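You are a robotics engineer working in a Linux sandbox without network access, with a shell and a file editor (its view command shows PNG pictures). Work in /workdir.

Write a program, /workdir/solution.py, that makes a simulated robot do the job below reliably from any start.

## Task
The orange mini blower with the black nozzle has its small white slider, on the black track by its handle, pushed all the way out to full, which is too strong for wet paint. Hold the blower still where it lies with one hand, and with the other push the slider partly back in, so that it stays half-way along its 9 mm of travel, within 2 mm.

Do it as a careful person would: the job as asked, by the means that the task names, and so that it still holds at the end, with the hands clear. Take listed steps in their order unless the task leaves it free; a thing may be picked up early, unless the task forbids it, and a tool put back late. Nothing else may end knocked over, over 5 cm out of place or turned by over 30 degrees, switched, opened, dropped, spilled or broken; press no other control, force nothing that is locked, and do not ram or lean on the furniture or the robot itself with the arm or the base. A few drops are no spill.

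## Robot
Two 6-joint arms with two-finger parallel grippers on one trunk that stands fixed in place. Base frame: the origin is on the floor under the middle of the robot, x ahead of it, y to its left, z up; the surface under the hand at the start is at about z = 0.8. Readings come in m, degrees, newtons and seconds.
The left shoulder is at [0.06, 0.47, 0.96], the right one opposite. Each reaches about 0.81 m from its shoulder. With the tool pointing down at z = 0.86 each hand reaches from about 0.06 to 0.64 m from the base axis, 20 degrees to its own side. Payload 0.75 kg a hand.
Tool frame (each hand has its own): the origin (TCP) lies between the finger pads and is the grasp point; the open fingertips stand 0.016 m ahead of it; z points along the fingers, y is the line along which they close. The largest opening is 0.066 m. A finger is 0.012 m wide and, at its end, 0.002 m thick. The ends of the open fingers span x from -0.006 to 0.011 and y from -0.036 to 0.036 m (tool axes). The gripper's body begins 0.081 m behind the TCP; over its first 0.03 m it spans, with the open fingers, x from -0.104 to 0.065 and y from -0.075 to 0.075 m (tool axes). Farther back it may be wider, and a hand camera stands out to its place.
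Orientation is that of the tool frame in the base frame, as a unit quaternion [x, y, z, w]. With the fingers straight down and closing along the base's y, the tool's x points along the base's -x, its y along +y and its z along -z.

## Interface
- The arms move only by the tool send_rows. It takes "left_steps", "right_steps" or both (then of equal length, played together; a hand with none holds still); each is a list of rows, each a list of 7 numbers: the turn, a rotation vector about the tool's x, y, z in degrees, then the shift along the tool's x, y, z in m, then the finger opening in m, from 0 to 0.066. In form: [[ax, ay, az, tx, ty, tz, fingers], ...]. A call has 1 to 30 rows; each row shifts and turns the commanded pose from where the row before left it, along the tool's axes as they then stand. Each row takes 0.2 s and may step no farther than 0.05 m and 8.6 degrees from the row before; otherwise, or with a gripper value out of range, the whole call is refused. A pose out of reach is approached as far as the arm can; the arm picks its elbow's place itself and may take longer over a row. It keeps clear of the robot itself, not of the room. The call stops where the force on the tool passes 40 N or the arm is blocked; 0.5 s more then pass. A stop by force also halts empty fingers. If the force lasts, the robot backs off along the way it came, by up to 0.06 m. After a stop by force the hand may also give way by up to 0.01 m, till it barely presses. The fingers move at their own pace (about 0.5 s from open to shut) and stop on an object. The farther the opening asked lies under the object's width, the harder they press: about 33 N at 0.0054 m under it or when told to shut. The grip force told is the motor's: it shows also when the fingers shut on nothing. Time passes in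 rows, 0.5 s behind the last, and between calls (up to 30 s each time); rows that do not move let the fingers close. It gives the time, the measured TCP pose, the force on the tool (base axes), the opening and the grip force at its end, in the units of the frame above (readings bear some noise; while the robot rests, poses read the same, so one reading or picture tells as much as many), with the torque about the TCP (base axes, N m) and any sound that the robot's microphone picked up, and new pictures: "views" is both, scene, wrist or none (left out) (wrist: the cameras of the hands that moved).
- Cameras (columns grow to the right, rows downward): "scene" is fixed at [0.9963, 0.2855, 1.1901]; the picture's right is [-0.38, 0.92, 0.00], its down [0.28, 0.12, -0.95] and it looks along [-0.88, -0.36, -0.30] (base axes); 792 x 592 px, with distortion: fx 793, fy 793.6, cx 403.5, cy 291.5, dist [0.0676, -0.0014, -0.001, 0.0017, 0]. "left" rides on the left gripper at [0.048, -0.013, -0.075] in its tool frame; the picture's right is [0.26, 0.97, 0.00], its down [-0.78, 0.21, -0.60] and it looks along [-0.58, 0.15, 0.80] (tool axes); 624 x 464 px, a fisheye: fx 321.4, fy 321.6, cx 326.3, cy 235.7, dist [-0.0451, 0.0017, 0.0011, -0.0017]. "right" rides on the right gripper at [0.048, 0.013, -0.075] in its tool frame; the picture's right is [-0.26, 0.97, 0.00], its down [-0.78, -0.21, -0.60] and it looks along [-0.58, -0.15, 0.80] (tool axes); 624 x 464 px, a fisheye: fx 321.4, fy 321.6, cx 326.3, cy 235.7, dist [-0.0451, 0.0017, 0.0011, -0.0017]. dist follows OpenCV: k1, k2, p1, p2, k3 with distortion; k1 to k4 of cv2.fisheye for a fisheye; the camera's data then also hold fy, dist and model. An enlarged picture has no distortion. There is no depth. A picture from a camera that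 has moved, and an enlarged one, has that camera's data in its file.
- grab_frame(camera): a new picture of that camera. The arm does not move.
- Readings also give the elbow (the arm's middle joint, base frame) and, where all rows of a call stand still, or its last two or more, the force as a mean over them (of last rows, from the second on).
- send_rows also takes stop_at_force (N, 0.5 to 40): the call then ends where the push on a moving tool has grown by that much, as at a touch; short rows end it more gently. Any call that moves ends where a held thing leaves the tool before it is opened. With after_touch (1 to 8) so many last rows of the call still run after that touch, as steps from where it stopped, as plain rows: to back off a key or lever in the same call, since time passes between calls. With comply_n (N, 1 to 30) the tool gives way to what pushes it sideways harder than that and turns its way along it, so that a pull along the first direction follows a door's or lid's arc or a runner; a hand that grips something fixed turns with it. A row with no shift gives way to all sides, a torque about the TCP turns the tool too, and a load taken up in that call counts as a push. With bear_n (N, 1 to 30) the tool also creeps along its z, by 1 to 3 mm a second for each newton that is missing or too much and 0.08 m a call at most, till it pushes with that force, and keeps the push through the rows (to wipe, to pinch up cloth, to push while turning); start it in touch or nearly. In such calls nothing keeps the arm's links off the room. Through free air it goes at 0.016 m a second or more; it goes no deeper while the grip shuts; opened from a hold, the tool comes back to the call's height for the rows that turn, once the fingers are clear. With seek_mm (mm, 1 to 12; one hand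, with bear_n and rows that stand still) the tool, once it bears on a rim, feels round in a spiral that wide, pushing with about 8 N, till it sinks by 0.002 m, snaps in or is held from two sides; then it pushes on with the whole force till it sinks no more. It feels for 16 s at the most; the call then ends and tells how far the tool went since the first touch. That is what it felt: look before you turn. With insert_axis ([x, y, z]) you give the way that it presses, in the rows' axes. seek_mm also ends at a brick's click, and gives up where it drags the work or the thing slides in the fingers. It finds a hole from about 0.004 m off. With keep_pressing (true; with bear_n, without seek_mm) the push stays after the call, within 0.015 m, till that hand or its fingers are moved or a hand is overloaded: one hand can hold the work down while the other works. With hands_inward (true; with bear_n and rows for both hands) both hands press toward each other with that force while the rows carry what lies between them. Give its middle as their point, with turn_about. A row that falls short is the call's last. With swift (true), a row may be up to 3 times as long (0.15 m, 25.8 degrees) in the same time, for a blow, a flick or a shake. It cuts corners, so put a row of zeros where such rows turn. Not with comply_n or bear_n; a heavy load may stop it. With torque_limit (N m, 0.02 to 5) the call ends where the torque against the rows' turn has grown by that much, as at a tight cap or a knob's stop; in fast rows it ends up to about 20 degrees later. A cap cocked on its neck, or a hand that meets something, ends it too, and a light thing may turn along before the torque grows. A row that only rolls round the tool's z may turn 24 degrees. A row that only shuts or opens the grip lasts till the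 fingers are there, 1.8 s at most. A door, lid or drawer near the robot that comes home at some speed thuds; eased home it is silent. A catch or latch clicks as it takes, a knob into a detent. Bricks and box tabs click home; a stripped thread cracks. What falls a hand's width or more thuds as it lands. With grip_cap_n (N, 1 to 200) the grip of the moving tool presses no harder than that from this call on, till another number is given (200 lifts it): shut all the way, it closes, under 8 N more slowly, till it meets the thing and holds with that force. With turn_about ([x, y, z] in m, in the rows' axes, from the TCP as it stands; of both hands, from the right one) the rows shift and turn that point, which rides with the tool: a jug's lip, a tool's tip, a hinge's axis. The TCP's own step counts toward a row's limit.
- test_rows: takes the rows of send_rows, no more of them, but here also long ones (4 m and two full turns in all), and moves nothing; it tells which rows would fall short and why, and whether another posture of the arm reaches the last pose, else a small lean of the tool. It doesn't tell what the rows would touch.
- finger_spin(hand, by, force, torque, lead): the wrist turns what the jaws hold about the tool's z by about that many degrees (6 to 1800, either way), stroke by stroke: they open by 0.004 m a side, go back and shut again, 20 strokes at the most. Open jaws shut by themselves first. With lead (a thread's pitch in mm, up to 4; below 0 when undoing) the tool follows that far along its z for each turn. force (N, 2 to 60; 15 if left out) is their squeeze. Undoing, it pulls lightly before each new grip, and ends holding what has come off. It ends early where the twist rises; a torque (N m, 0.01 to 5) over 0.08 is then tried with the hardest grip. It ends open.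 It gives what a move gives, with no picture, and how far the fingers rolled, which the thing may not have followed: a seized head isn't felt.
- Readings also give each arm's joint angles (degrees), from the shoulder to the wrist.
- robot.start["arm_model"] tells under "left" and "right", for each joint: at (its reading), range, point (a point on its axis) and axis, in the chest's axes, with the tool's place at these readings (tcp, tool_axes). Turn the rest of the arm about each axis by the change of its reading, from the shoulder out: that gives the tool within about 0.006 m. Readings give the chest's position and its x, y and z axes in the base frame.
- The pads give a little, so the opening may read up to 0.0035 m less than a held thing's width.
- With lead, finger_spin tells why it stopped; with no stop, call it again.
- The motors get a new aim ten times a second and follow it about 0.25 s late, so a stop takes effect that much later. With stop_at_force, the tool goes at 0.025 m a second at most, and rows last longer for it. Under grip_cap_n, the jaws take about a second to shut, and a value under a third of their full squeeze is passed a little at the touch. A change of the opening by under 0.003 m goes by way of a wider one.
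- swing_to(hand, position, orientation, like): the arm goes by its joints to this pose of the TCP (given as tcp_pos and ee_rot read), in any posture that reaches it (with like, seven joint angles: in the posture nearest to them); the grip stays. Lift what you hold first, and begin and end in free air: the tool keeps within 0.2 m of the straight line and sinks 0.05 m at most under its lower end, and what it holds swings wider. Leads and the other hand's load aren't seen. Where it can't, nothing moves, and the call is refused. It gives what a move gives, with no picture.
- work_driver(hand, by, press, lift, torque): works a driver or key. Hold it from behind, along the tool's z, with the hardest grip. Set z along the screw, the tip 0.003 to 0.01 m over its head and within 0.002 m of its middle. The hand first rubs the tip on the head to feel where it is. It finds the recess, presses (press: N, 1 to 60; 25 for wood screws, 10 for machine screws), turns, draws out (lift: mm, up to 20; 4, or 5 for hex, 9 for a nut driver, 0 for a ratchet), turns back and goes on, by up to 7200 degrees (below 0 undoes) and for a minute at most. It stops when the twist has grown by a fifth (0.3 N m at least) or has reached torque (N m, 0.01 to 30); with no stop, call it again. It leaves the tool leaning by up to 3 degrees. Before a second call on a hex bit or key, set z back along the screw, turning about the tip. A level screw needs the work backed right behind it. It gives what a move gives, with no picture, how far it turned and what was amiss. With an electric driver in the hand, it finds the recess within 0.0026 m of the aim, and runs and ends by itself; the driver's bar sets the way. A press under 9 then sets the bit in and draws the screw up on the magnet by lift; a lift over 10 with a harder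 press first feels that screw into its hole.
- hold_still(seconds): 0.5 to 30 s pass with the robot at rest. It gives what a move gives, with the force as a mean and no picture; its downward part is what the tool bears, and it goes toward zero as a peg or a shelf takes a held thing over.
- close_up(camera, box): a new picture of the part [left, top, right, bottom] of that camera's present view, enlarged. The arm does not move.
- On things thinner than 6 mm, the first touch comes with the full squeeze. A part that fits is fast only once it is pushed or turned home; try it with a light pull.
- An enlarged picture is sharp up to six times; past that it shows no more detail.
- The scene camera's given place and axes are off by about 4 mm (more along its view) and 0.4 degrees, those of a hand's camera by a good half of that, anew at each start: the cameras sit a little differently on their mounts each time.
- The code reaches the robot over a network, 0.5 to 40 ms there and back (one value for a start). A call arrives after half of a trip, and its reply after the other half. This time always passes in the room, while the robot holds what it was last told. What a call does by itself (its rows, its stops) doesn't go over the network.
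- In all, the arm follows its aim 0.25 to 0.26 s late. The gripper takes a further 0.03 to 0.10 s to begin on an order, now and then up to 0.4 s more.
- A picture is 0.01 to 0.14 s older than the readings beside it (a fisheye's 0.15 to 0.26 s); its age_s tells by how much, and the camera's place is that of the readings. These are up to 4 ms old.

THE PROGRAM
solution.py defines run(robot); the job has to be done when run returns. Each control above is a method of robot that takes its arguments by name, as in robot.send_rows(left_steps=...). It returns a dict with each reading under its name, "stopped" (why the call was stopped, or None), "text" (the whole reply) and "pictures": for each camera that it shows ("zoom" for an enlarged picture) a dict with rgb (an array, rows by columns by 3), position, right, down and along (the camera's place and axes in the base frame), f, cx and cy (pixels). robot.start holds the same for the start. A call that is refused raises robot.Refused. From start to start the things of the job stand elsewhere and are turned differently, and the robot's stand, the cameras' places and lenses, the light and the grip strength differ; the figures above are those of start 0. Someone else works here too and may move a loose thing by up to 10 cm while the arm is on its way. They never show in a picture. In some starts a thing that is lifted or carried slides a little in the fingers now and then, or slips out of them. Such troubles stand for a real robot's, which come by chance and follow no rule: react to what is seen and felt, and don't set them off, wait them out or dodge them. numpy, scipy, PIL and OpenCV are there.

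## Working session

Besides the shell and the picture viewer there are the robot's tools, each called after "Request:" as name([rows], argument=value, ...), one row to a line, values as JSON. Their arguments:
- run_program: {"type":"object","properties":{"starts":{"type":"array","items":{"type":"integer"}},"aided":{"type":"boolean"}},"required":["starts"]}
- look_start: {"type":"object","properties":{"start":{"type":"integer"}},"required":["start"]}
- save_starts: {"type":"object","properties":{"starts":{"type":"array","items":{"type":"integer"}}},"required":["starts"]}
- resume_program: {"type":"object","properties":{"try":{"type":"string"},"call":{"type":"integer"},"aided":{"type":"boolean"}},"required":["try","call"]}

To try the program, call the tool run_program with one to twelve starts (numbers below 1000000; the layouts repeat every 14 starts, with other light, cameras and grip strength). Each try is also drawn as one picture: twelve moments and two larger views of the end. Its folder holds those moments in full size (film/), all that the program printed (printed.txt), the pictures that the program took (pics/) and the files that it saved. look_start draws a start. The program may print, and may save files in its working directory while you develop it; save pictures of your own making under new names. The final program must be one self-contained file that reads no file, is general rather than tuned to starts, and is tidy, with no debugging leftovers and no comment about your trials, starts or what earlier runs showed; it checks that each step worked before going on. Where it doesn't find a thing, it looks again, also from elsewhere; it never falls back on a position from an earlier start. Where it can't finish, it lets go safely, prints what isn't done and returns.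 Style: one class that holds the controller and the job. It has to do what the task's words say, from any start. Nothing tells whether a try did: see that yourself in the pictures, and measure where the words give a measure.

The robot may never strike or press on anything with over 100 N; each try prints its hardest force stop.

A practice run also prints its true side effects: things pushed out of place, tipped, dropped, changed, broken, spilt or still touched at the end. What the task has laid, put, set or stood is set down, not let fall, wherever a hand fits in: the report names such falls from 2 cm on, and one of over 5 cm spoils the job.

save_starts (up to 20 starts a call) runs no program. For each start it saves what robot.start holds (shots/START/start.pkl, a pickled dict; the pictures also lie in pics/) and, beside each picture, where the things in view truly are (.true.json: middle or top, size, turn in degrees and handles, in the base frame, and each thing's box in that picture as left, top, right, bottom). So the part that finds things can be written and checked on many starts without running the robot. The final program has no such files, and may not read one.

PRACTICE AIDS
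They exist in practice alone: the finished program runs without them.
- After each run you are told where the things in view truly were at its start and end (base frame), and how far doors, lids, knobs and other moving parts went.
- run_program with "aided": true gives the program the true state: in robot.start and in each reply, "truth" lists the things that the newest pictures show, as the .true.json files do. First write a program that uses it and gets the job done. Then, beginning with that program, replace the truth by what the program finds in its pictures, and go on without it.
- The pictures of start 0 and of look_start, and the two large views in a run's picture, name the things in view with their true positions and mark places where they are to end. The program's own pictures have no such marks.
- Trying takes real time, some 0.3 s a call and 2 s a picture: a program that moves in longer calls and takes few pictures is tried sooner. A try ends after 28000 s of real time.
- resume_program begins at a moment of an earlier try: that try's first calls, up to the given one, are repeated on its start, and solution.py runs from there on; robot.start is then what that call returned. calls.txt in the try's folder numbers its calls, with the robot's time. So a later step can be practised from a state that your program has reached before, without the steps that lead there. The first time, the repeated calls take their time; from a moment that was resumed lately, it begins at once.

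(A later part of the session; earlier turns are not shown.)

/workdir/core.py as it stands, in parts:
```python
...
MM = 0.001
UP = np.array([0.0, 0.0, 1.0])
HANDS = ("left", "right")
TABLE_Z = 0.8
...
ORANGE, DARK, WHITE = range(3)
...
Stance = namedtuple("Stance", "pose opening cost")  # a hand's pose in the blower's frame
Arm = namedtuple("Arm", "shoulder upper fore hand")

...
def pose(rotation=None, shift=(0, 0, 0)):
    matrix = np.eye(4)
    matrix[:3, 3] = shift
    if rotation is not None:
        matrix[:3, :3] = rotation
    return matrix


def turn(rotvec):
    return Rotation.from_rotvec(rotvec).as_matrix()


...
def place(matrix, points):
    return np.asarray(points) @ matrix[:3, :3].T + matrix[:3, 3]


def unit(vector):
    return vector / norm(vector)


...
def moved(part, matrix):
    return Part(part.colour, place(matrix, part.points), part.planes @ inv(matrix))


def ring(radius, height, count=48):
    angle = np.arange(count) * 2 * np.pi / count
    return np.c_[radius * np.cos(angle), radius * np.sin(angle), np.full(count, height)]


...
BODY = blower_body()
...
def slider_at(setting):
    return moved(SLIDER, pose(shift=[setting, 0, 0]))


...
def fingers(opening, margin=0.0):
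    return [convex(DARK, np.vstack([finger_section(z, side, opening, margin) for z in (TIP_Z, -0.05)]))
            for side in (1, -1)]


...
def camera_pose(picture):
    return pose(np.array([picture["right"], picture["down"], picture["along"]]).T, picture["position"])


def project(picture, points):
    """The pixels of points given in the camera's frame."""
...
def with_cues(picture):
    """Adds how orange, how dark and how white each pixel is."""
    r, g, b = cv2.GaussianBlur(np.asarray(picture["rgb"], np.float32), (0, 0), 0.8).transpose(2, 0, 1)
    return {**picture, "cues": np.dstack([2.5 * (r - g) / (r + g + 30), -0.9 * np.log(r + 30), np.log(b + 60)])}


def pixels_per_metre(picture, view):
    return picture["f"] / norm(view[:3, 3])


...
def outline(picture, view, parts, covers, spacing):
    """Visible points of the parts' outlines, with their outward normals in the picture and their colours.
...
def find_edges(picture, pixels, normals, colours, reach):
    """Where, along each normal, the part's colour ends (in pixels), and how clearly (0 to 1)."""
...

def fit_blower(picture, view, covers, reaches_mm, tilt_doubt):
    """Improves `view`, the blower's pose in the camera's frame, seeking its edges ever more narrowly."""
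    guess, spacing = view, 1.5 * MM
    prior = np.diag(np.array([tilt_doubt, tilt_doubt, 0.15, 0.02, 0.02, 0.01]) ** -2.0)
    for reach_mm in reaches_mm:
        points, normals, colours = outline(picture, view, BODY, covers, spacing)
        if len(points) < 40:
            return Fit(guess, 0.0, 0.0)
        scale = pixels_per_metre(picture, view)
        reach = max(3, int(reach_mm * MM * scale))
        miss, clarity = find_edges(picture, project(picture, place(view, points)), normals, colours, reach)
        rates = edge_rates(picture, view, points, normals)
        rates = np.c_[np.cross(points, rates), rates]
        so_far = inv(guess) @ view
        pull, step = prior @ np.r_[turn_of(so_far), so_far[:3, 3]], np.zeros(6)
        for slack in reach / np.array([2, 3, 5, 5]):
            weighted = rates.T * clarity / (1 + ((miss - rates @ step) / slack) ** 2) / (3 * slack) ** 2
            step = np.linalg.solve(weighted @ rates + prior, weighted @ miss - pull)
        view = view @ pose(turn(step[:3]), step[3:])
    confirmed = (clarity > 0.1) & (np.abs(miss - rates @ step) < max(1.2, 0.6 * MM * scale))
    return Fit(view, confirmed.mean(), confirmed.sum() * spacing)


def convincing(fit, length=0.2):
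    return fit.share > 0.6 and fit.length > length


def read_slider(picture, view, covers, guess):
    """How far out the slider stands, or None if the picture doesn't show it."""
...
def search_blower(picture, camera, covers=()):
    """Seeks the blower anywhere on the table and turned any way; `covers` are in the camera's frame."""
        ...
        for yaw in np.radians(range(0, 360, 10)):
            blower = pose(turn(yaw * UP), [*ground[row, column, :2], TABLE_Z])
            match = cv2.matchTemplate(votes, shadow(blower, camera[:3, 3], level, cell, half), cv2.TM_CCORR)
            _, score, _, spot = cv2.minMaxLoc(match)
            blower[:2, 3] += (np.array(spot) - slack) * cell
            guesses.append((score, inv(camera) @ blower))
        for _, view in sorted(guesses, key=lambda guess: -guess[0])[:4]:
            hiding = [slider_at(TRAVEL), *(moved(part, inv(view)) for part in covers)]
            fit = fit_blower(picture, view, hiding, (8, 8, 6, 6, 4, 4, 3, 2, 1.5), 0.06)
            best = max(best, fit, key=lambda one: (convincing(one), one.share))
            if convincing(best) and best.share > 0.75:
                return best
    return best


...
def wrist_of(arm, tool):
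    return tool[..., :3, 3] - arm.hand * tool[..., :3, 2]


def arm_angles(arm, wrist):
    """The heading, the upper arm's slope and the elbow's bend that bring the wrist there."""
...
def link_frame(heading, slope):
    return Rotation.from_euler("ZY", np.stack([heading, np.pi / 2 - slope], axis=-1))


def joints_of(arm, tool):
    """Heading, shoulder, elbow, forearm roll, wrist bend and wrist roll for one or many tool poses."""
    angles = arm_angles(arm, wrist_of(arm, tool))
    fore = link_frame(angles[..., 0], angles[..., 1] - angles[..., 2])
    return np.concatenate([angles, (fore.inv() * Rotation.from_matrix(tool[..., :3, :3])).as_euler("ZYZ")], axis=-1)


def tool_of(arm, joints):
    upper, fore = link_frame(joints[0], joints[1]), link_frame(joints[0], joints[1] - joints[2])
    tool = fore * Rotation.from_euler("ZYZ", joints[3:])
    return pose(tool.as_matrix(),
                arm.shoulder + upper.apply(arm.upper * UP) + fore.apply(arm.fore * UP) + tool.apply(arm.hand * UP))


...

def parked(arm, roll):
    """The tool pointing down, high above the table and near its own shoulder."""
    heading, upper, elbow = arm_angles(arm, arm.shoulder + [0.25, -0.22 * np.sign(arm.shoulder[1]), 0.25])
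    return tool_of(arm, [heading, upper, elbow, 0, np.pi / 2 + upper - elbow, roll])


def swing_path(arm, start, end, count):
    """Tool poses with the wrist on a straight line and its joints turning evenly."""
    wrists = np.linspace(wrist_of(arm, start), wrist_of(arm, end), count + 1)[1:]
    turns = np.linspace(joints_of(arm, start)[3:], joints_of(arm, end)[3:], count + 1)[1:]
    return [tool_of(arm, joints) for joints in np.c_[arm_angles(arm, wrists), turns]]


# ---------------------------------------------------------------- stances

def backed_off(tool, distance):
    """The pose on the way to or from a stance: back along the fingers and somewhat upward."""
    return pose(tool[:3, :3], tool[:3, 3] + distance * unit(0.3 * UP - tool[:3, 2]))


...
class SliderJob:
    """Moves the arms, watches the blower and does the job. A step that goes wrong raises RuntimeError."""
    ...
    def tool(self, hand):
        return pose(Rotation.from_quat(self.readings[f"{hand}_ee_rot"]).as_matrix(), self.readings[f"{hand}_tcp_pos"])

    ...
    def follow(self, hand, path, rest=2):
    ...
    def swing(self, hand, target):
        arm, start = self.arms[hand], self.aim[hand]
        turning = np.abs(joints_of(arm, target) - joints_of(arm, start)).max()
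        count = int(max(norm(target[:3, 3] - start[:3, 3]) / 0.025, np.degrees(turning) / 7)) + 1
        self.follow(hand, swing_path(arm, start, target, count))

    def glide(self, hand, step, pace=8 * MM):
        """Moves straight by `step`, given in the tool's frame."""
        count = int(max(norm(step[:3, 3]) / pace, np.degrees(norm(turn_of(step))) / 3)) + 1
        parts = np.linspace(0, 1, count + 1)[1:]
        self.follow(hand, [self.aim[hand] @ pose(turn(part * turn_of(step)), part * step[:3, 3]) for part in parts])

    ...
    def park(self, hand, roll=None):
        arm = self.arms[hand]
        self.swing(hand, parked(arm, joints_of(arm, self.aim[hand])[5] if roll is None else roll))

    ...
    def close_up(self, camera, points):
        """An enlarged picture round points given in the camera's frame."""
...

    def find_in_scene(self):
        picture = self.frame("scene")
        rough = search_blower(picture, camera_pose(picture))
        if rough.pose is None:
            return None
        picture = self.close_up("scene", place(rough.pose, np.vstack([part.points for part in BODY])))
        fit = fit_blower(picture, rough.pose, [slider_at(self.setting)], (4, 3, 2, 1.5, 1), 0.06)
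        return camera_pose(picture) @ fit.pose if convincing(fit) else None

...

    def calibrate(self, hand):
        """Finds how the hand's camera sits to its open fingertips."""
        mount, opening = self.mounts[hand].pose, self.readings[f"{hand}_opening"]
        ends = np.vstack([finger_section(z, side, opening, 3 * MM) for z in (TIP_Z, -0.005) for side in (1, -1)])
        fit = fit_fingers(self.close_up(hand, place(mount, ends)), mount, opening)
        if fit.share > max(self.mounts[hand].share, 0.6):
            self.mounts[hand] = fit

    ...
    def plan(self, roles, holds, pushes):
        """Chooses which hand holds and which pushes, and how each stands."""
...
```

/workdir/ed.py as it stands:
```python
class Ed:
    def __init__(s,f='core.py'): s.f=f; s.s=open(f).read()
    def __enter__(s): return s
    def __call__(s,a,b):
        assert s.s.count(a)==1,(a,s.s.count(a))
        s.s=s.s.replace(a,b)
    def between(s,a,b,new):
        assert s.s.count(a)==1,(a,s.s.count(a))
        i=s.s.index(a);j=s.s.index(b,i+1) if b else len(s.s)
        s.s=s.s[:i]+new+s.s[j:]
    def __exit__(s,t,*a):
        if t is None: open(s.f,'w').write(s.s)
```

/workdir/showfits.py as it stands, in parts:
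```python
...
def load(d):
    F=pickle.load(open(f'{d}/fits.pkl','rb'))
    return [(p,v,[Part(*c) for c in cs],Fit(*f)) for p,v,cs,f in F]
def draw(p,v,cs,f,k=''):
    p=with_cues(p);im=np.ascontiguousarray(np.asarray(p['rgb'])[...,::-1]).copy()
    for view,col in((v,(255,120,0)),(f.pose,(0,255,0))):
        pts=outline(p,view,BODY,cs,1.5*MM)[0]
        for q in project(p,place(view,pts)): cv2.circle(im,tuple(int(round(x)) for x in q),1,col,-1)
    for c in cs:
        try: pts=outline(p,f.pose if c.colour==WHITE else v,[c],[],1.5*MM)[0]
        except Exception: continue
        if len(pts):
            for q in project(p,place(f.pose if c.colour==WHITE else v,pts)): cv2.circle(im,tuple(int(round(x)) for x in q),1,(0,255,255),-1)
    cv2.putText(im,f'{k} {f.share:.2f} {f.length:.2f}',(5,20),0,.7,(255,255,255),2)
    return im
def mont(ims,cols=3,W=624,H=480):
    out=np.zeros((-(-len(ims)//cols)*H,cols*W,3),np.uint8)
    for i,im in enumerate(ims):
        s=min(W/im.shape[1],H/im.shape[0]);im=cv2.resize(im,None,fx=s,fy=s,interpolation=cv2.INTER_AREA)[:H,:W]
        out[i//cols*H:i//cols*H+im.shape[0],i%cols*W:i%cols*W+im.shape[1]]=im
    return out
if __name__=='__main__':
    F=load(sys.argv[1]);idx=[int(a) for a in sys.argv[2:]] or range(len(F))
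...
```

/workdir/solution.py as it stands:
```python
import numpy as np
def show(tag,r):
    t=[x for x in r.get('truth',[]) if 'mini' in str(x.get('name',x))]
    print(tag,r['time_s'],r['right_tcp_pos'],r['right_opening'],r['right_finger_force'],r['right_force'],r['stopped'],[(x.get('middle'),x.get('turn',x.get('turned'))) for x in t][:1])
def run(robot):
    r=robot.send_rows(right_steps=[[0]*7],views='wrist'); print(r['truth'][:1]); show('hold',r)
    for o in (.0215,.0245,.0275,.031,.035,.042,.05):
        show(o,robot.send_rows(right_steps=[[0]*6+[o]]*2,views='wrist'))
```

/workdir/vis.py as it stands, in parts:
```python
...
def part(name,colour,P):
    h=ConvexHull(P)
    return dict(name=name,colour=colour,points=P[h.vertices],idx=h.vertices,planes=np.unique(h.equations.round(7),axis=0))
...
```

```bash
cd /workdir && python3 showfits.py runs/007_start13 7 8 9 10; for s in 0 2 3 4 5 6 8 9 10; do echo == $s; grep -E "plan|cal" runs/007_start$s/log.txt | tail -n +2| tr '\n' ';'; echo; grep -o "q [0-9.]*" runs/007_start$s/log.txt | cut -c3- | tr '\n' ' '; echo; done
```

```text
11 [(624, 624, 3), (624, 624, 3), (624, 624, 3), (624, 624, 3)]
== 0
cal right 0.0 [0. 0. 0.];cal right 1.0 [ 1.   2.3 -3.8];plan hold right x-74 roll0 g52 skew20 rise16 tilts [24, 29];cal left 0.95 [0.5 0.8 2. ];plan hold right x-73 roll0 g52 skew20 rise16 tilts [24, 29];
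0.90 0.89 0.91 0.90 0.90 0.89 0.85 0.86 0.83 0.86 0.87 0.86 0.88 0.88 
== 2
cal right 1.0 [-1.9  2.   2.7];plan hold right x-84 roll16 g50 skew-20 rise16 tilts [16, 35];cal left 0.94 [ 0.9 -3.2 -5.1];plan hold right x-82 roll16 g50 skew-20 rise16 tilts [16, 35];
0.86 0.92 0.87 0.87 0.81 0.84 0.86 0.80 0.80 0.78 0.76 0.74 0.75 0.76 
== 3
cal left 0.0 [ 0. -0.  0.];cal left 1.0 [ 0.4 -1.8 -2.3];plan hold left x-85 roll40 g36 skew0 rise16 tilts [41, 29];cal right 0.0 [ 0. -0.  0.];cal right 0.66 [ 2.  -0.9 -0.7];plan hold left x-85 roll40 g36 skew0 rise16 tilts [41, 29];
0.91 0.88 0.86 0.84 0.80 0.77 0.87 0.89 0.86 0.83 0.86 0.86 0.86 0.86 0.86 0.86 0.86 0.87 
== 4
cal left 0.77 [-1.  -1.9  3. ];cal left 0.97 [ 0.1 -0.  -0.1];plan hold left x-73 roll16 g52 skew-20 rise16 tilts [22, 29];cal right 0.68 [ 4.5 -0.7 -4.2];cal right 0.85 [ 0.1 -0.  -0.1];plan hold left x-73 roll16 g52 skew-20 rise16 tilts [23, 29];
0.82 0.78 0.84 0.83 0.83 0.85 0.91 0.89 0.88 0.90 0.89 0.88 0.88 0.88 0.88 
== 5
cal left 0.62 [ 2.6 -0.2  0.4];cal left 1.0 [-0.  -0.  -0.2];plan hold left x-71 roll32 g42 skew20 rise8 tilts [32, 25];cal right 1.0 [-3.7 -0.8  3. ];plan hold left x-70 roll33 g42 skew20 rise8 tilts [33, 25];
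0.85 0.87 0.83 0.81 0.78 0.80 0.80 0.89 0.90 0.90 0.90 0.91 0.90 0.89 0.89 0.89 
== 6
cal left 0.76 [-0.   1.1  2.7];cal left 0.95 [ 0.1  0.  -0.3];plan hold left x-72 roll8 g52 skew30 rise8 tilts [11, 25];cal right 0.97 [-1.9 -0.4 -1.1];plan hold left x-74 roll8 g52 skew30 rise8 tilts [11, 25];
0.94 0.92 0.94 0.88 0.84 0.84 0.90 0.91 0.90 0.91 0.89 0.90 0.89 
== 8
cal left 0.0 [ 0.  0. -0.];cal left 1.0 [-1.9 -0.5  4.6];plan hold left x-87 roll8 g50 skew10 rise16 tilts [25, 16];cal right 0.98 [ 2.5  0.4 -2.6];plan hold left x-88 roll8 g50 skew10 rise16 tilts [24, 16];
0.88 0.67 0.87 0.80 0.86 0.79 0.85 0.82 0.78 0.89 0.87 0.88 0.85 0.84 0.85 0.85 0.85 0.85 
== 9
cal right 0.92 [-1.4 -1.7 -1.8];plan hold right x-59 roll0 g55 skew50 rise24 tilts [8, 46];cal left 0.89 [ 0.2 -0.9 -0.8];cal left 0.89 [0. 0. 0.];plan hold right x-59 roll0 g55 skew50 rise24 tilts [7, 46];
0.95 0.97 0.97 0.96 0.95 0.96 0.95 0.86 0.84 0.81 0.86 0.83 0.83 0.82 0.83 
== 10
cal right 0.0 [0. 0. 0.];cal right 1.0 [ 0.2 -2.   2.9];plan hold right x-73 roll0 g52 skew30 rise8 tilts [16, 25];cal left 0.0 [0. 0. 0.];cal left 0.91 [-0.   3.1  0.7];plan hold right x-70 roll0 g52 skew30 rise8 tilts [17, 25];
0.87 0.94 0.96 0.93 0.94 0.94 0.87 0.88 0.87 0.85 0.85 0.85 0.85 0.87 
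```

View /workdir/v/fits.png

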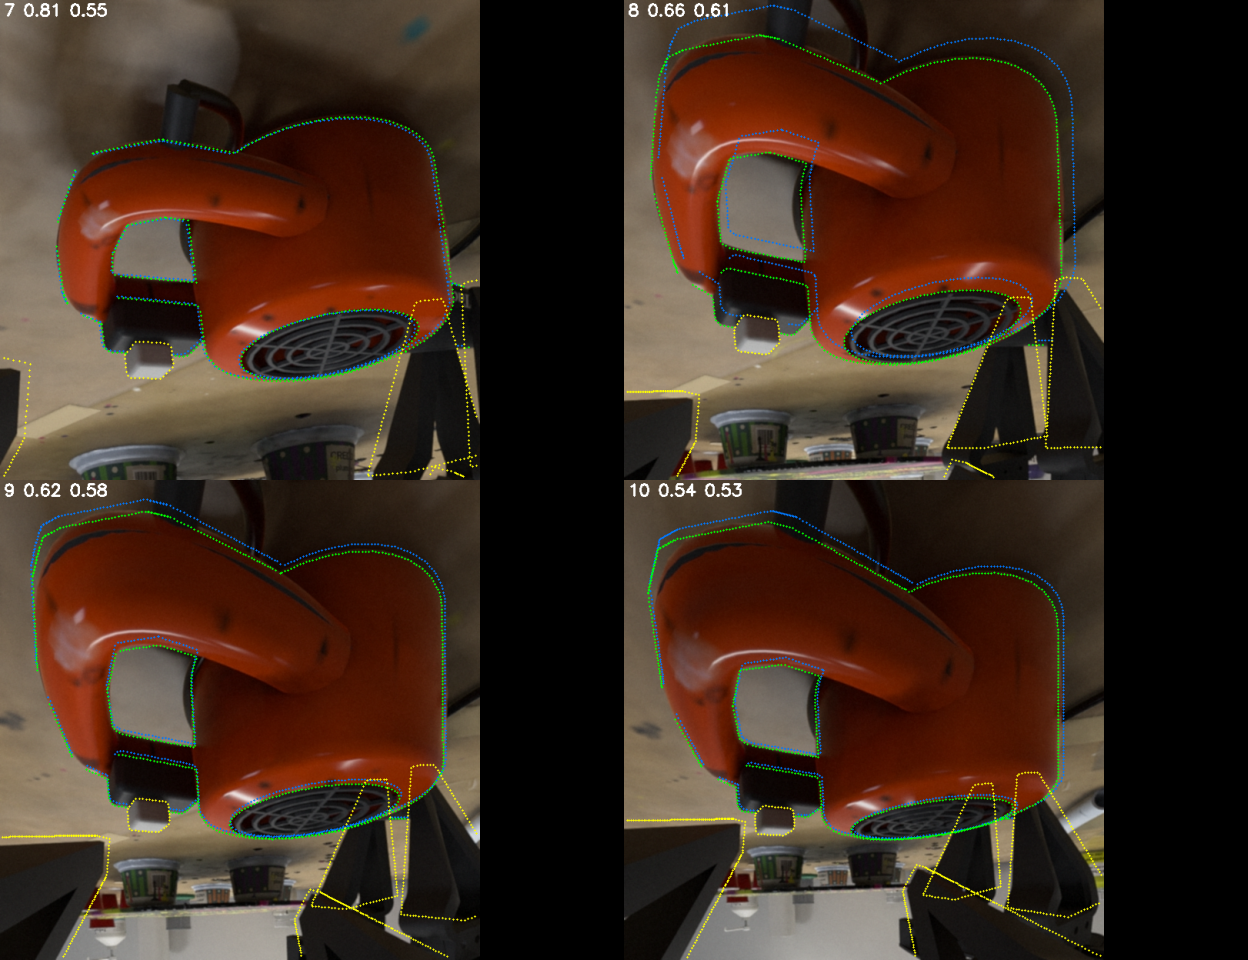

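```bash
cd /workdir && cp core.py solution.py && python3 -c "
import cv2,glob,numpy as np,json
from showfits import *
ims=[]
for s in (7,11,3,0):
    d=f'runs/007_start{s}'
    F=load(d); keys={(round(p['f'],1),round(p['cx'],1)) for p,_,_,_ in F}
    for f in sorted(glob.glob(d+'/pics/*zoom.json')):
        j=json.load(open(f))
        if (round(j['f'],1),round(j['cx'],1)) not in keys:
            im=cv2.imread(f[:-4]+'png'); cv2.putText(im,f'{s} {f[-13:-10]}',(5,40),0,1.2,(0,255,0),3); ims.append(im)
cv2.imwrite('v/a.png',mont(ims,5,320,320))"
```

```text
(no output)
```

View /workdir/v/a.png

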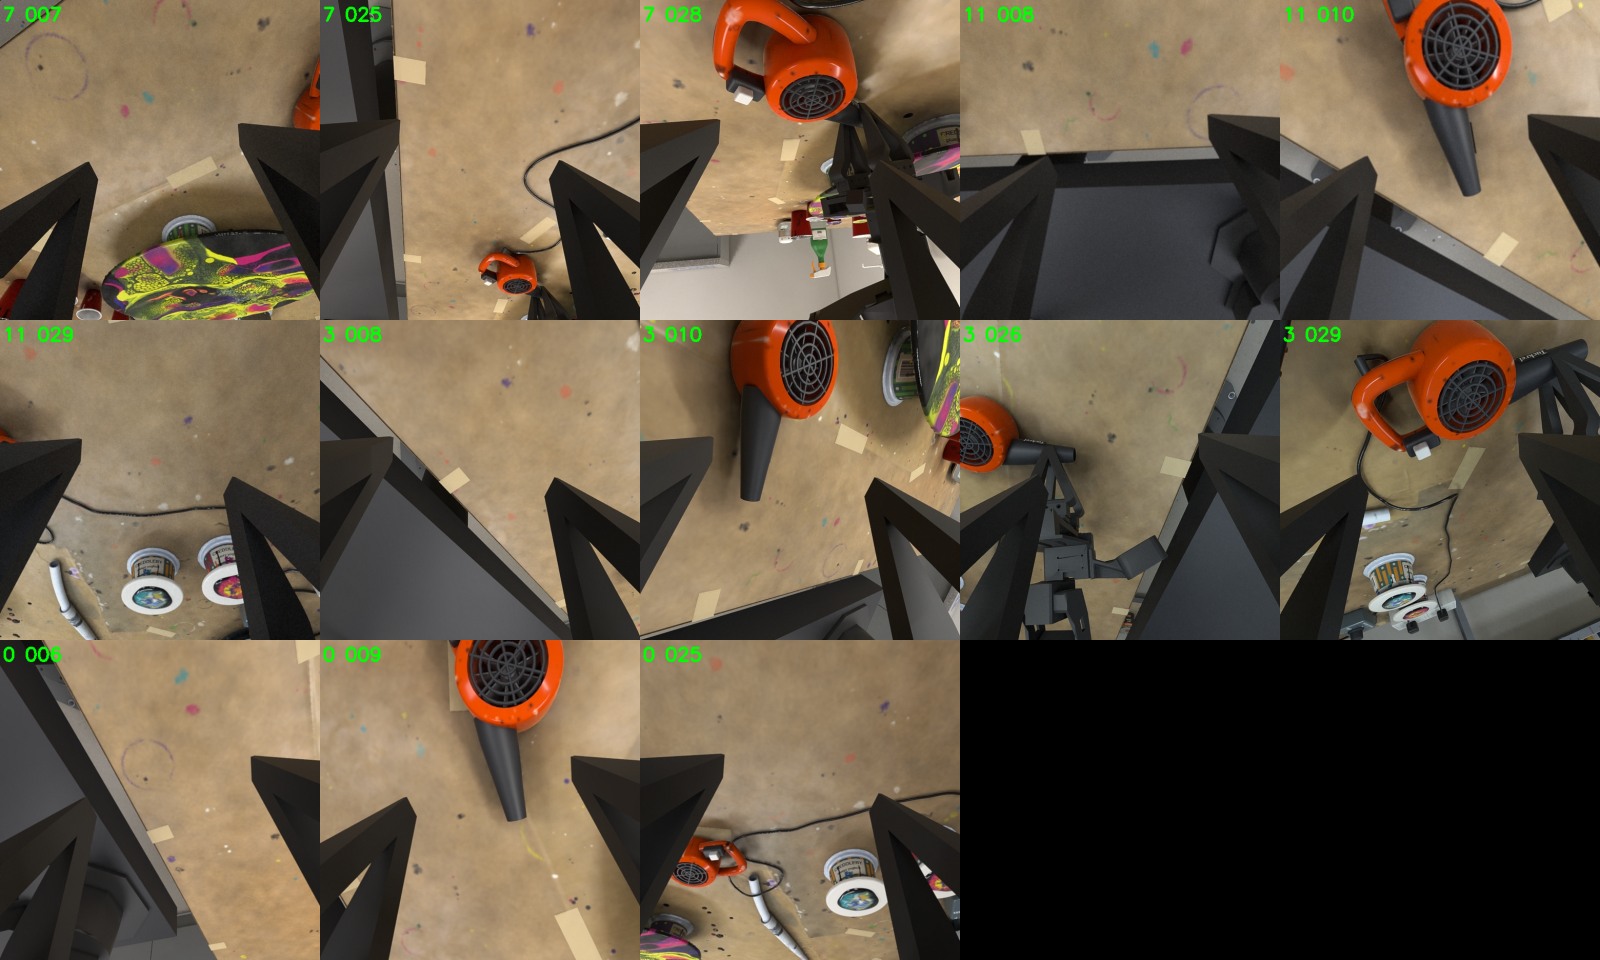

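```bash
cd /workdir && cat > tfit.py <<'E'
import sys,glob,time
import core
from showfits import *
rng=np.random.default_rng(0)
def shrink(p,view,ppm):
    s=min(1,ppm*1000/pixels_per_metre(p,view))
    h,w=p['rgb'].shape[:2];W=int(round(w*s));s=W/w
    return {**p,'rgb':cv2.resize(np.asarray(p['rgb']),(W,int(round(h*s))),interpolation=cv2.INTER_AREA),'f':p['f']*s,'cx':(p['cx']+.5)*s-.5,'cy':(p['cy']+.5)*s-.5}
R=(9,7,5,4,3,2,1.5,1)
for d in sys.argv[1:]:
    F=load(d);print(d)
    print(' ppm ',' '.join(f'{pixels_per_metre(p,v)/1000:4.1f}' for p,v,cs,f in F[1:]))
    for ppm in (99,3,2.2):
        print(f' {ppm:4}',' '.join(f'{fit_blower(with_cues(shrink(p,v,ppm)),v,cs,R,.05).share:4.2f}' for p,v,cs,f in F[1:]))
E
python3 tfit.py runs/007_start{13,7,8,2}
```

```text
runs/007_start13
 ppm   2.8  3.8  3.6  3.4  3.3  3.3  3.6  3.1  2.9  2.8
   99 0.91 0.85 0.81 0.80 0.77 0.77 0.81 0.66 0.62 0.54
    3 0.91 0.85 0.78 0.79 0.78 0.75 0.76 0.65 0.62 0.54
  2.2 0.91 0.85 0.78 0.79 0.77 0.78 0.76 0.65 0.61 0.55
runs/007_start7
 ppm   2.7  3.5  3.7  3.6  3.6  3.6  3.3  3.0  3.0  2.9  2.8  2.8  2.8  2.8  2.8
   99 0.93 0.88 0.83 0.77 0.74 0.70 0.82 0.79 0.77 0.72 0.72 0.72 0.71 0.74 0.73
    3 0.93 0.89 0.83 0.79 0.75 0.72 0.80 0.79 0.77 0.72 0.72 0.72 0.71 0.74 0.73
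  2.2 0.93 0.89 0.80 0.81 0.78 0.74 0.81 0.78 0.79 0.73 0.73 0.71 0.72 0.73 0.72
runs/007_start8
 ppm   2.6  3.0  2.9  2.8  2.8  2.6  2.7  2.7  2.7  3.1  2.7  2.6  2.5  2.4  2.4  2.4  2.4  2.4
   99 0.88 0.67 0.87 0.80 0.86 0.79 0.85 0.82 0.78 0.89 0.87 0.88 0.85 0.84 0.85 0.85 0.85 0.85
    3 0.88 0.67 0.87 0.80 0.86 0.79 0.85 0.82 0.78 0.89 0.87 0.88 0.85 0.84 0.85 0.85 0.85 0.85
  2.2 0.88 0.76 0.88 0.82 0.86 0.79 0.86 0.85 0.80 0.89 0.86 0.87 0.84 0.84 0.84 0.85 0.85 0.84
runs/007_start2
 ppm   2.8  3.9  3.7  3.5  3.3  3.3  3.5  3.1  2.9  2.8  2.8  2.7  2.7  2.7
   99 0.86 0.92 0.87 0.87 0.81 0.84 0.86 0.80 0.80 0.78 0.76 0.74 0.75 0.76
    3 0.86 0.90 0.88 0.85 0.80 0.81 0.83 0.79 0.80 0.78 0.76 0.74 0.75 0.76
  2.2 0.87 0.90 0.89 0.86 0.82 0.81 0.80 0.81 0.79 0.77 0.74 0.73 0.75 0.75
```

```bash
cd /workdir && cat > tconf.py <<'E'
import sys
from showfits import *
def drawc(p,v,cs,f,k=''):
    p=with_cues(p);im=cv2.resize(np.ascontiguousarray(np.asarray(p['rgb'])[...,::-1]),None,fx=1,fy=1)
    f=fit_blower(p,v,cs,(9,7,5,4,3,2,1.5,1),.05)
    pts,n,c=outline(p,f.pose,BODY,cs,1.5*MM);px=project(p,place(f.pose,pts));sc=pixels_per_metre(p,f.pose)
    miss,cl=find_edges(p,px,n,c,3)
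    for q,m,l in zip(px,miss,cl): cv2.circle(im,tuple(int(round(x)) for x in q),1,(255,255,0) if l<=.1 else (0,255,0) if abs(m)<max(1.2,.6*MM*sc) else (255,0,255),-1)
    cv2.putText(im,f'{k} {f.share:.2f} {f.length:.2f}',(5,20),0,.7,(255,255,255),2)
    return im
if __name__=='__main__':
    ims=[]
    for a in sys.argv[1:]:
        d,i=a.split(':');ims.append(drawc(*load('runs/'+d)[int(i)],a))
    cv2.imwrite('v/a.png',mont(ims,min(3,len(ims)),624,624))
E
python3 tconf.py 007_start13:10 007_start7:6 007_start7:13 007_start8:2 007_start8:9 007_start5:12
```

```text
(no output)
```

View /workdir/v/a.png

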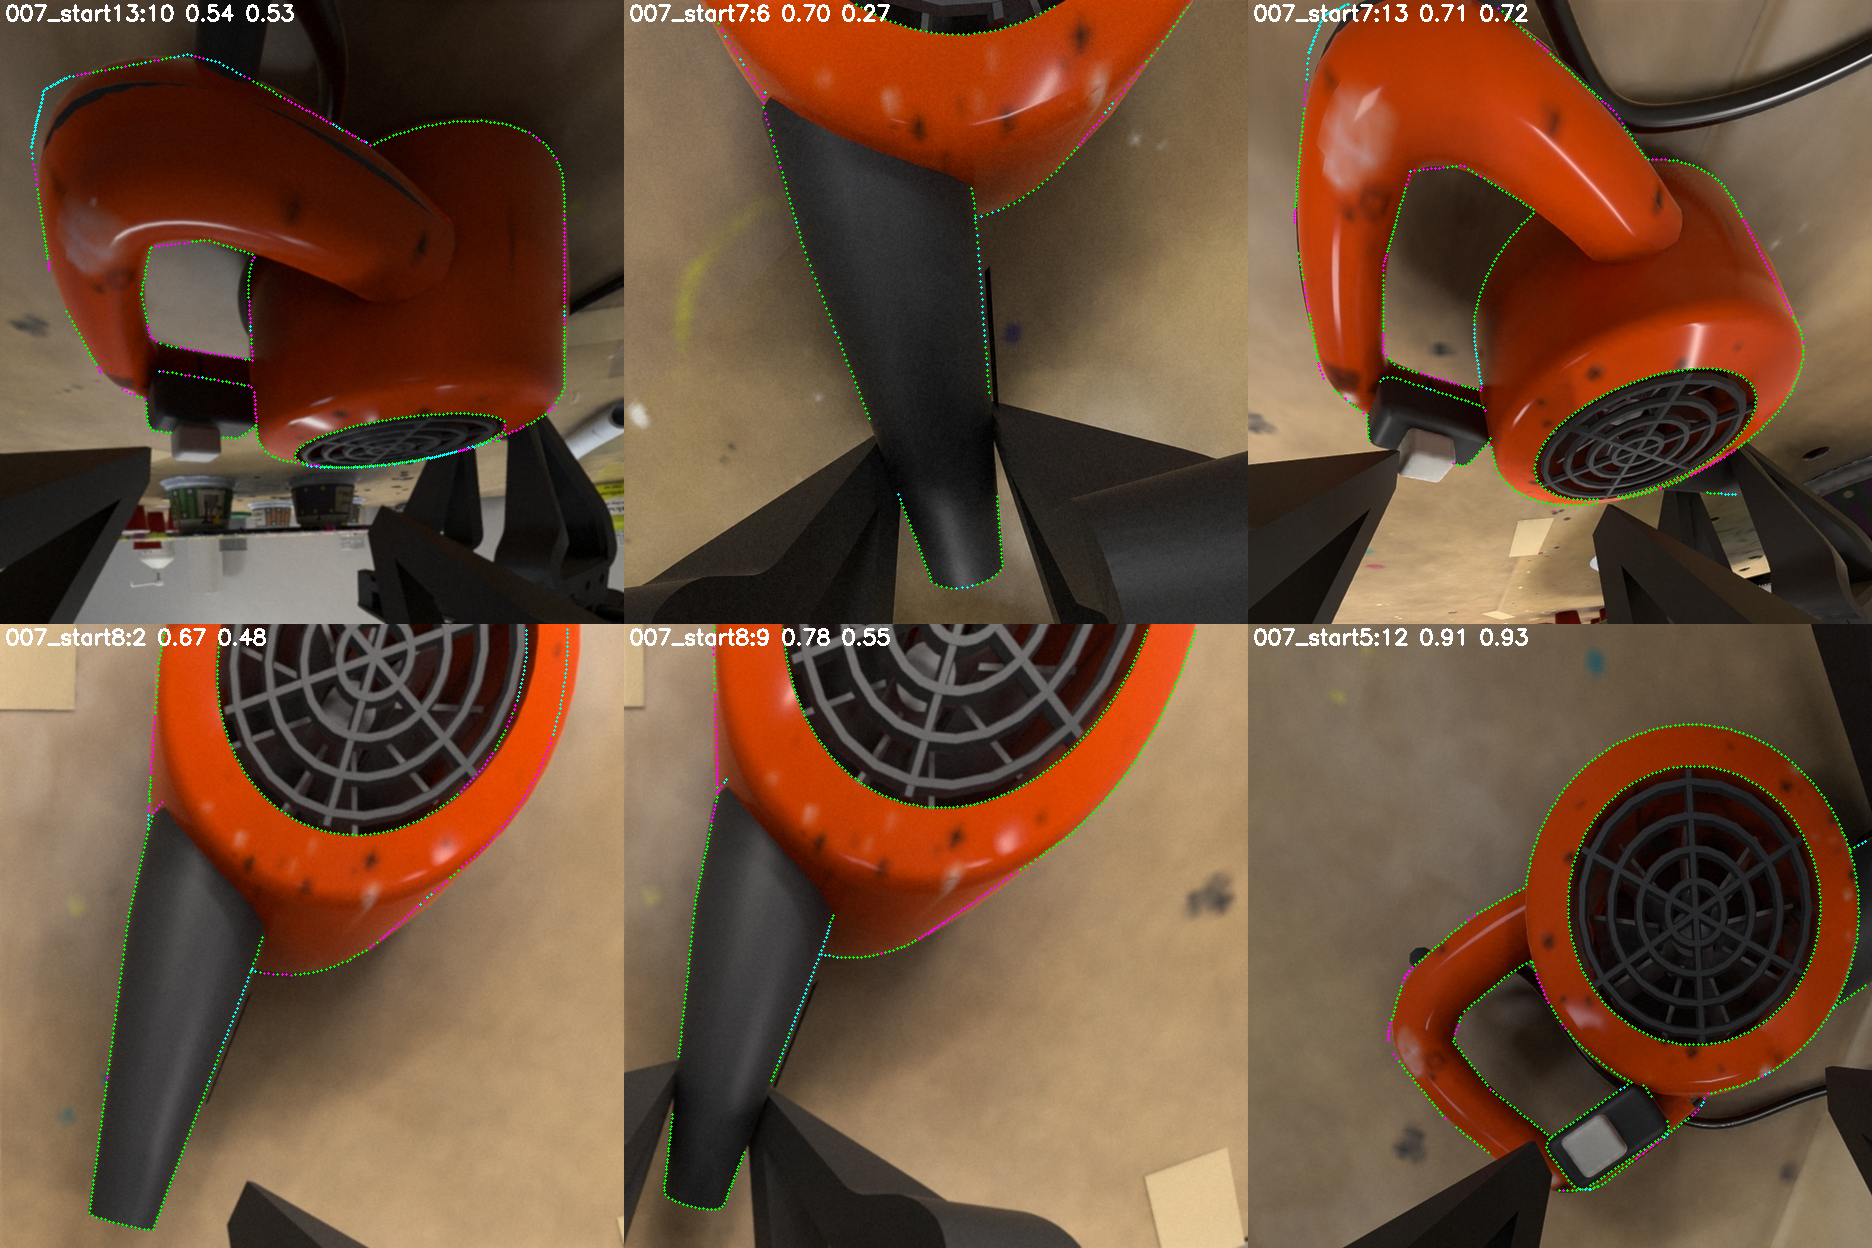

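```bash
cd /workdir && python3 - <<'E'
from ed import Ed
with Ed() as rep:
    rep('''    confirmed = (clarity > 0.1) & (np.abs(miss - rates @ step) < max(1.2, 0.6 * MM * scale))''','''    confirmed = (clarity > 0.1) & (np.abs(miss - rates @ step) < np.maximum(1.2, 0.7 * MM * norm(rates[:, 3:], axis=1)))''')
    rep('''        scale = pixels_per_metre(picture, view)
        reach = max(3, int(reach_mm * MM * scale))
''','''        reach = max(3, int(reach_mm * MM * pixels_per_metre(picture, view)))
''')
E
cat > tfit.py <<'E'
import sys,glob,time
from showfits import *
rng=np.random.default_rng(0)
W=(9,7,5,4,3,3,2,1.5);N=(3,3,2,1.5)
bad=[];good=[]
for d in sys.argv[1:]:
    F=load(d)[1:];print(d)
    P=[with_cues(p) for p,_,_,_ in F]
    for nm,R,td in (('wide',W,.05),('wide',W,.015),('narr',N,.05)):
        t=time.time();fs=[fit_blower(p,v,cs,R,td) for p,(_,v,cs,_) in zip(P,F)]
        print(f' {nm} {td:5}',' '.join(f'{f.share:4.2f}' for f in fs),f'{(time.time()-t)/len(F):.2f}s')
    for p,(_,v,cs,f) in zip(P,F):
        for k in range(2):
            a=rng.uniform(0,6.28);D=pose(turn(rng.normal(0,.1)*UP),rng.uniform(.005,.04)*np.array([np.cos(a),np.sin(a),0]))
            g=fit_blower(p,f.pose@D,[moved(c,inv(D)) if c.colour!=WHITE else c for c in cs],W,.05)
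            e=max(norm(place(inv(f.pose)@g.pose,q)-q) for q in ([.05,.028,.04],[-.07,.018,.023]))
            (bad if e>.004 else good).append((round(g.share,2),round(g.length,2),round(e*1000)))
print(len(good),len(bad),[tuple(map(float,b)) for b in sorted(bad)[::-1][:20]])
E
python3 tfit.py runs/007_start{13,7,8,2,3,11}
```

```text
runs/007_start13
 wide  0.05 0.97 0.91 0.91 0.90 0.89 0.89 0.88 0.86 0.82 0.76 0.08s
 wide 0.015 0.97 0.91 0.90 0.91 0.88 0.91 0.88 0.85 0.81 0.76 0.08s
 narr  0.05 0.97 0.91 0.91 0.90 0.89 0.89 0.88 0.64 0.81 0.74 0.04s
runs/007_start7
 wide  0.05 0.96 0.92 0.87 0.84 0.82 0.80 0.90 0.92 0.92 0.88 0.89 0.88 0.88 0.89 0.88 0.05s
 wide 0.015 0.96 0.92 0.85 0.85 0.82 0.80 0.90 0.92 0.92 0.88 0.89 0.88 0.88 0.89 0.88 0.06s
 narr  0.05 0.96 0.92 0.87 0.85 0.82 0.80 0.90 0.91 0.92 0.88 0.89 0.88 0.88 0.89 0.88 0.03s
runs/007_start8
 wide  0.05 0.95 0.90 0.91 0.87 0.91 0.88 0.91 0.90 0.87 0.93 0.93 0.97 0.96 0.95 0.97 0.97 0.96 0.96 0.06s
 wide 0.015 0.94 0.37 0.91 0.87 0.91 0.88 0.91 0.90 0.88 0.92 0.93 0.97 0.96 0.96 0.97 0.97 0.96 0.96 0.06s
 narr  0.05 0.95 0.58 0.90 0.87 0.91 0.88 0.91 0.89 0.87 0.93 0.93 0.97 0.96 0.95 0.97 0.97 0.96 0.97 0.03s
runs/007_start2
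 wide  0.05 0.93 0.95 0.95 0.94 0.93 0.93 0.91 0.96 0.95 0.94 0.90 0.88 0.90 0.90 0.07s
 wide 0.015 0.93 0.95 0.94 0.93 0.93 0.91 0.91 0.96 0.95 0.94 0.90 0.88 0.90 0.90 0.07s
 narr  0.05 0.93 0.95 0.95 0.94 0.93 0.93 0.91 0.96 0.95 0.94 0.90 0.88 0.90 0.90 0.03s
runs/007_start3
 wide  0.05 0.95 0.91 0.89 0.88 0.89 0.87 0.93 0.97 0.96 0.96 0.95 0.95 0.95 0.95 0.95 0.95 0.95 0.95 0.06s
 wide 0.015 0.95 0.92 0.89 0.88 0.89 0.88 0.93 0.97 0.96 0.96 0.95 0.94 0.95 0.95 0.95 0.95 0.95 0.95 0.06s
 narr  0.05 0.95 0.91 0.89 0.87 0.89 0.87 0.93 0.97 0.96 0.96 0.95 0.95 0.95 0.95 0.95 0.95 0.95 0.95 0.03s
runs/007_start11
 wide  0.05 0.90 0.86 0.84 0.84 0.88 0.86 0.85 0.90 0.92 0.93 0.94 0.93 0.91 0.91 0.91 0.05s
 wide 0.015 0.91 0.86 0.85 0.83 0.88 0.86 0.86 0.90 0.93 0.93 0.94 0.93 0.91 0.91 0.91 0.05s
 narr  0.05 0.90 0.74 0.84 0.84 0.88 0.86 0.84 0.90 0.92 0.93 0.94 0.93 0.91 0.91 0.91 0.02s
30 150 [(0.77, 0.27, 7.0), (0.76, 0.44, 6.0), (0.75, 0.43, 5.0), (0.68, 0.24, 11.0), (0.63, 0.81, 13.0), (0.62, 0.53, 7.0), (0.62, 0.26, 5.0), (0.61, 0.61, 5.0), (0.55, 0.24, 21.0), (0.54, 0.53, 4.0), (0.53, 0.16, 18.0), (0.52, 0.27, 12.0), (0.52, 0.24, 17.0), (0.51, 0.34, 14.0), (0.45, 0.32, 8.0), (0.44, 0.44, 20.0), (0.41, 0.15, 19.0), (0.4, 0.4, 11.0), (0.4, 0.19, 6.0), (0.39, 0.34, 19.0)]
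```

```bash
cd /workdir && python3 - <<'E'
from ed import Ed
with Ed() as rep:
    rep('''def fit_blower(picture, view, covers, reaches_mm, tilt_doubt):''','''def fit_blower(picture, view, covers):''')
    rep('''np.array([tilt_doubt, tilt_doubt, 0.15, 0.02, 0.02, 0.01])''','''np.array([0.06, 0.06, 0.15, 0.02, 0.02, 0.01])''')
    rep('''    for reach_mm in reaches_mm:''','''    for reach_mm in (9, 8, 6, 5, 4, 3, 3, 2, 1.5):''')
    rep('''def convincing(fit, length=0.2):
    return fit.share > 0.6 and fit.length > length''','''def track_blower(picture, view, covers):
    """The best of the fits that begin at and round the expected view."""
    fits = []
    for shift in [np.zeros(3), *ring(7 * MM, 0, 6)]:
        fits.append(fit_blower(picture, view @ pose(shift=shift), covers))
        if fits[-1].share > 0.85:
            break
    return max(fits, key=lambda fit: fit.share)


def convincing(fit):
    return fit.share > 0.62 and fit.length > 0.17''')
    rep('''fit_blower(picture, view, hiding, (8, 8, 6, 6, 4, 4, 3, 2, 1.5), 0.06)''','''fit_blower(picture, view, hiding)''')
    rep('''Arm = namedtuple''','''Sighting = namedtuple("Sighting", "picture view setting")  # view: the blower's pose in the camera's frame
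Arm = namedtuple''')
    rep.between('def parked(arm, roll):','def swing_path','''def parked(arm, roll):
    """The tool pointing down, high above the table and near its own shoulder."""
    heading, upper, elbow = arm_angles(arm, arm.shoulder + [0.25, -0.22 * np.sign(arm.shoulder[1]), 0.25])
    return tool_of(arm, [heading, upper, elbow, 0, np.pi / 2 + upper - elbow, roll])


def facing(arm, spot):
    """The parked hand turned so that its camera sees a spot of the table between the fingertips."""
    wrist = wrist_of(arm, parked(arm, 0))
    x, y, z = unit([*spot, TABLE_Z] - wrist)
    frame = link_frame(np.arctan2(y, x), np.arcsin(z) - np.radians(10))
    return pose(frame.as_matrix(), wrist + frame.apply(arm.hand * UP))


''')
    rep.between('    def find_in_scene(self):','    def calibrate','''    def search(self, camera):
        """A sighting of the blower anywhere in that camera's picture, or None."""
        picture = with_cues(self.robot.grab_frame(camera=camera)["pictures"][camera])
        covers = []
        if camera in HANDS:
            covers = [moved(finger, self.mounts[camera].pose) for finger in fingers(self.opening[camera], 2 * MM)]
        rough = search_blower(picture, camera_pose(picture), covers).pose
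        if rough is None:
            return None
        covers = [moved(finger, inv(rough)) for finger in covers]
        zoom = self.close_up(camera, place(rough, np.vstack([part.points for part in BODY])))
        fit = track_blower(zoom, rough, [slider_at(self.setting), *covers])
        if not convincing(fit):
            return None
        return Sighting(picture, fit.pose, read_slider(zoom, fit.pose, covers, self.setting))

''')
E
cat > exp1.py <<'E'


import pickle
def run(robot):
    j=SliderJob(robot);out={};L=[]
    for h in HANDS: j.park(h)
    s=j.search('scene');out['scene']=s;B=camera_pose(s.picture)@s.view
    for h in HANDS:
        j.swing(h,facing(j.arms[h],(0.4,0)));j.calibrate(h);L.append(f'cal {j.mounts[h].share:.2f}')
        j.swing(h,facing(j.arms[h],B[:2,3]));out[h]=j.search(h)
    pickle.dump({k:v and ({a:b for a,b in v.picture.items() if a!='cues'},v.view,v.setting) for k,v in out.items()},open('survey.pkl','wb'))
    L.append(str([v and v.setting and round(v.setting*1000,2) for v in out.values()]))
    j.blower=B;j.plan([HANDS,HANDS[::-1]],j.holds,j.pushes)
    h=j.holder;arm=j.arms[h];t=B@backed_off(j.stance[h].pose,.13)
    j.park(h,joints_of(arm,t)[5]);j.swing(h,t);j.glide(h,inv(t)@B@backed_off(j.stance[h].pose,.09))
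    for a in (None,.5,1.1,.8):
        if a is not None:
            j.allowance[h]=np.radians([0,a,-.15 if a==.5 else -.6 if a==1.1 else .3,0,0,0]);j.follow(h,[j.aim[h]])
        T0=j.tool(h);j.readings=robot.hold_still(seconds=10);T1=j.tool(h)
        f=lambda x:np.round(np.degrees(x),2)
        L.append(f'al {f(j.allowance[h])[:3]} err {f(joints_of(arm,T0)-joints_of(arm,j.command[h]))} creep {f(joints_of(arm,T1)-joints_of(arm,T0))} {np.round((T1-T0)[:3,3]*1000,1)}')
    open('log.txt','w').write('\n'.join(L)+'\n')
E
cat core.py exp1.py > solution.py
```

```text
(no output)
```

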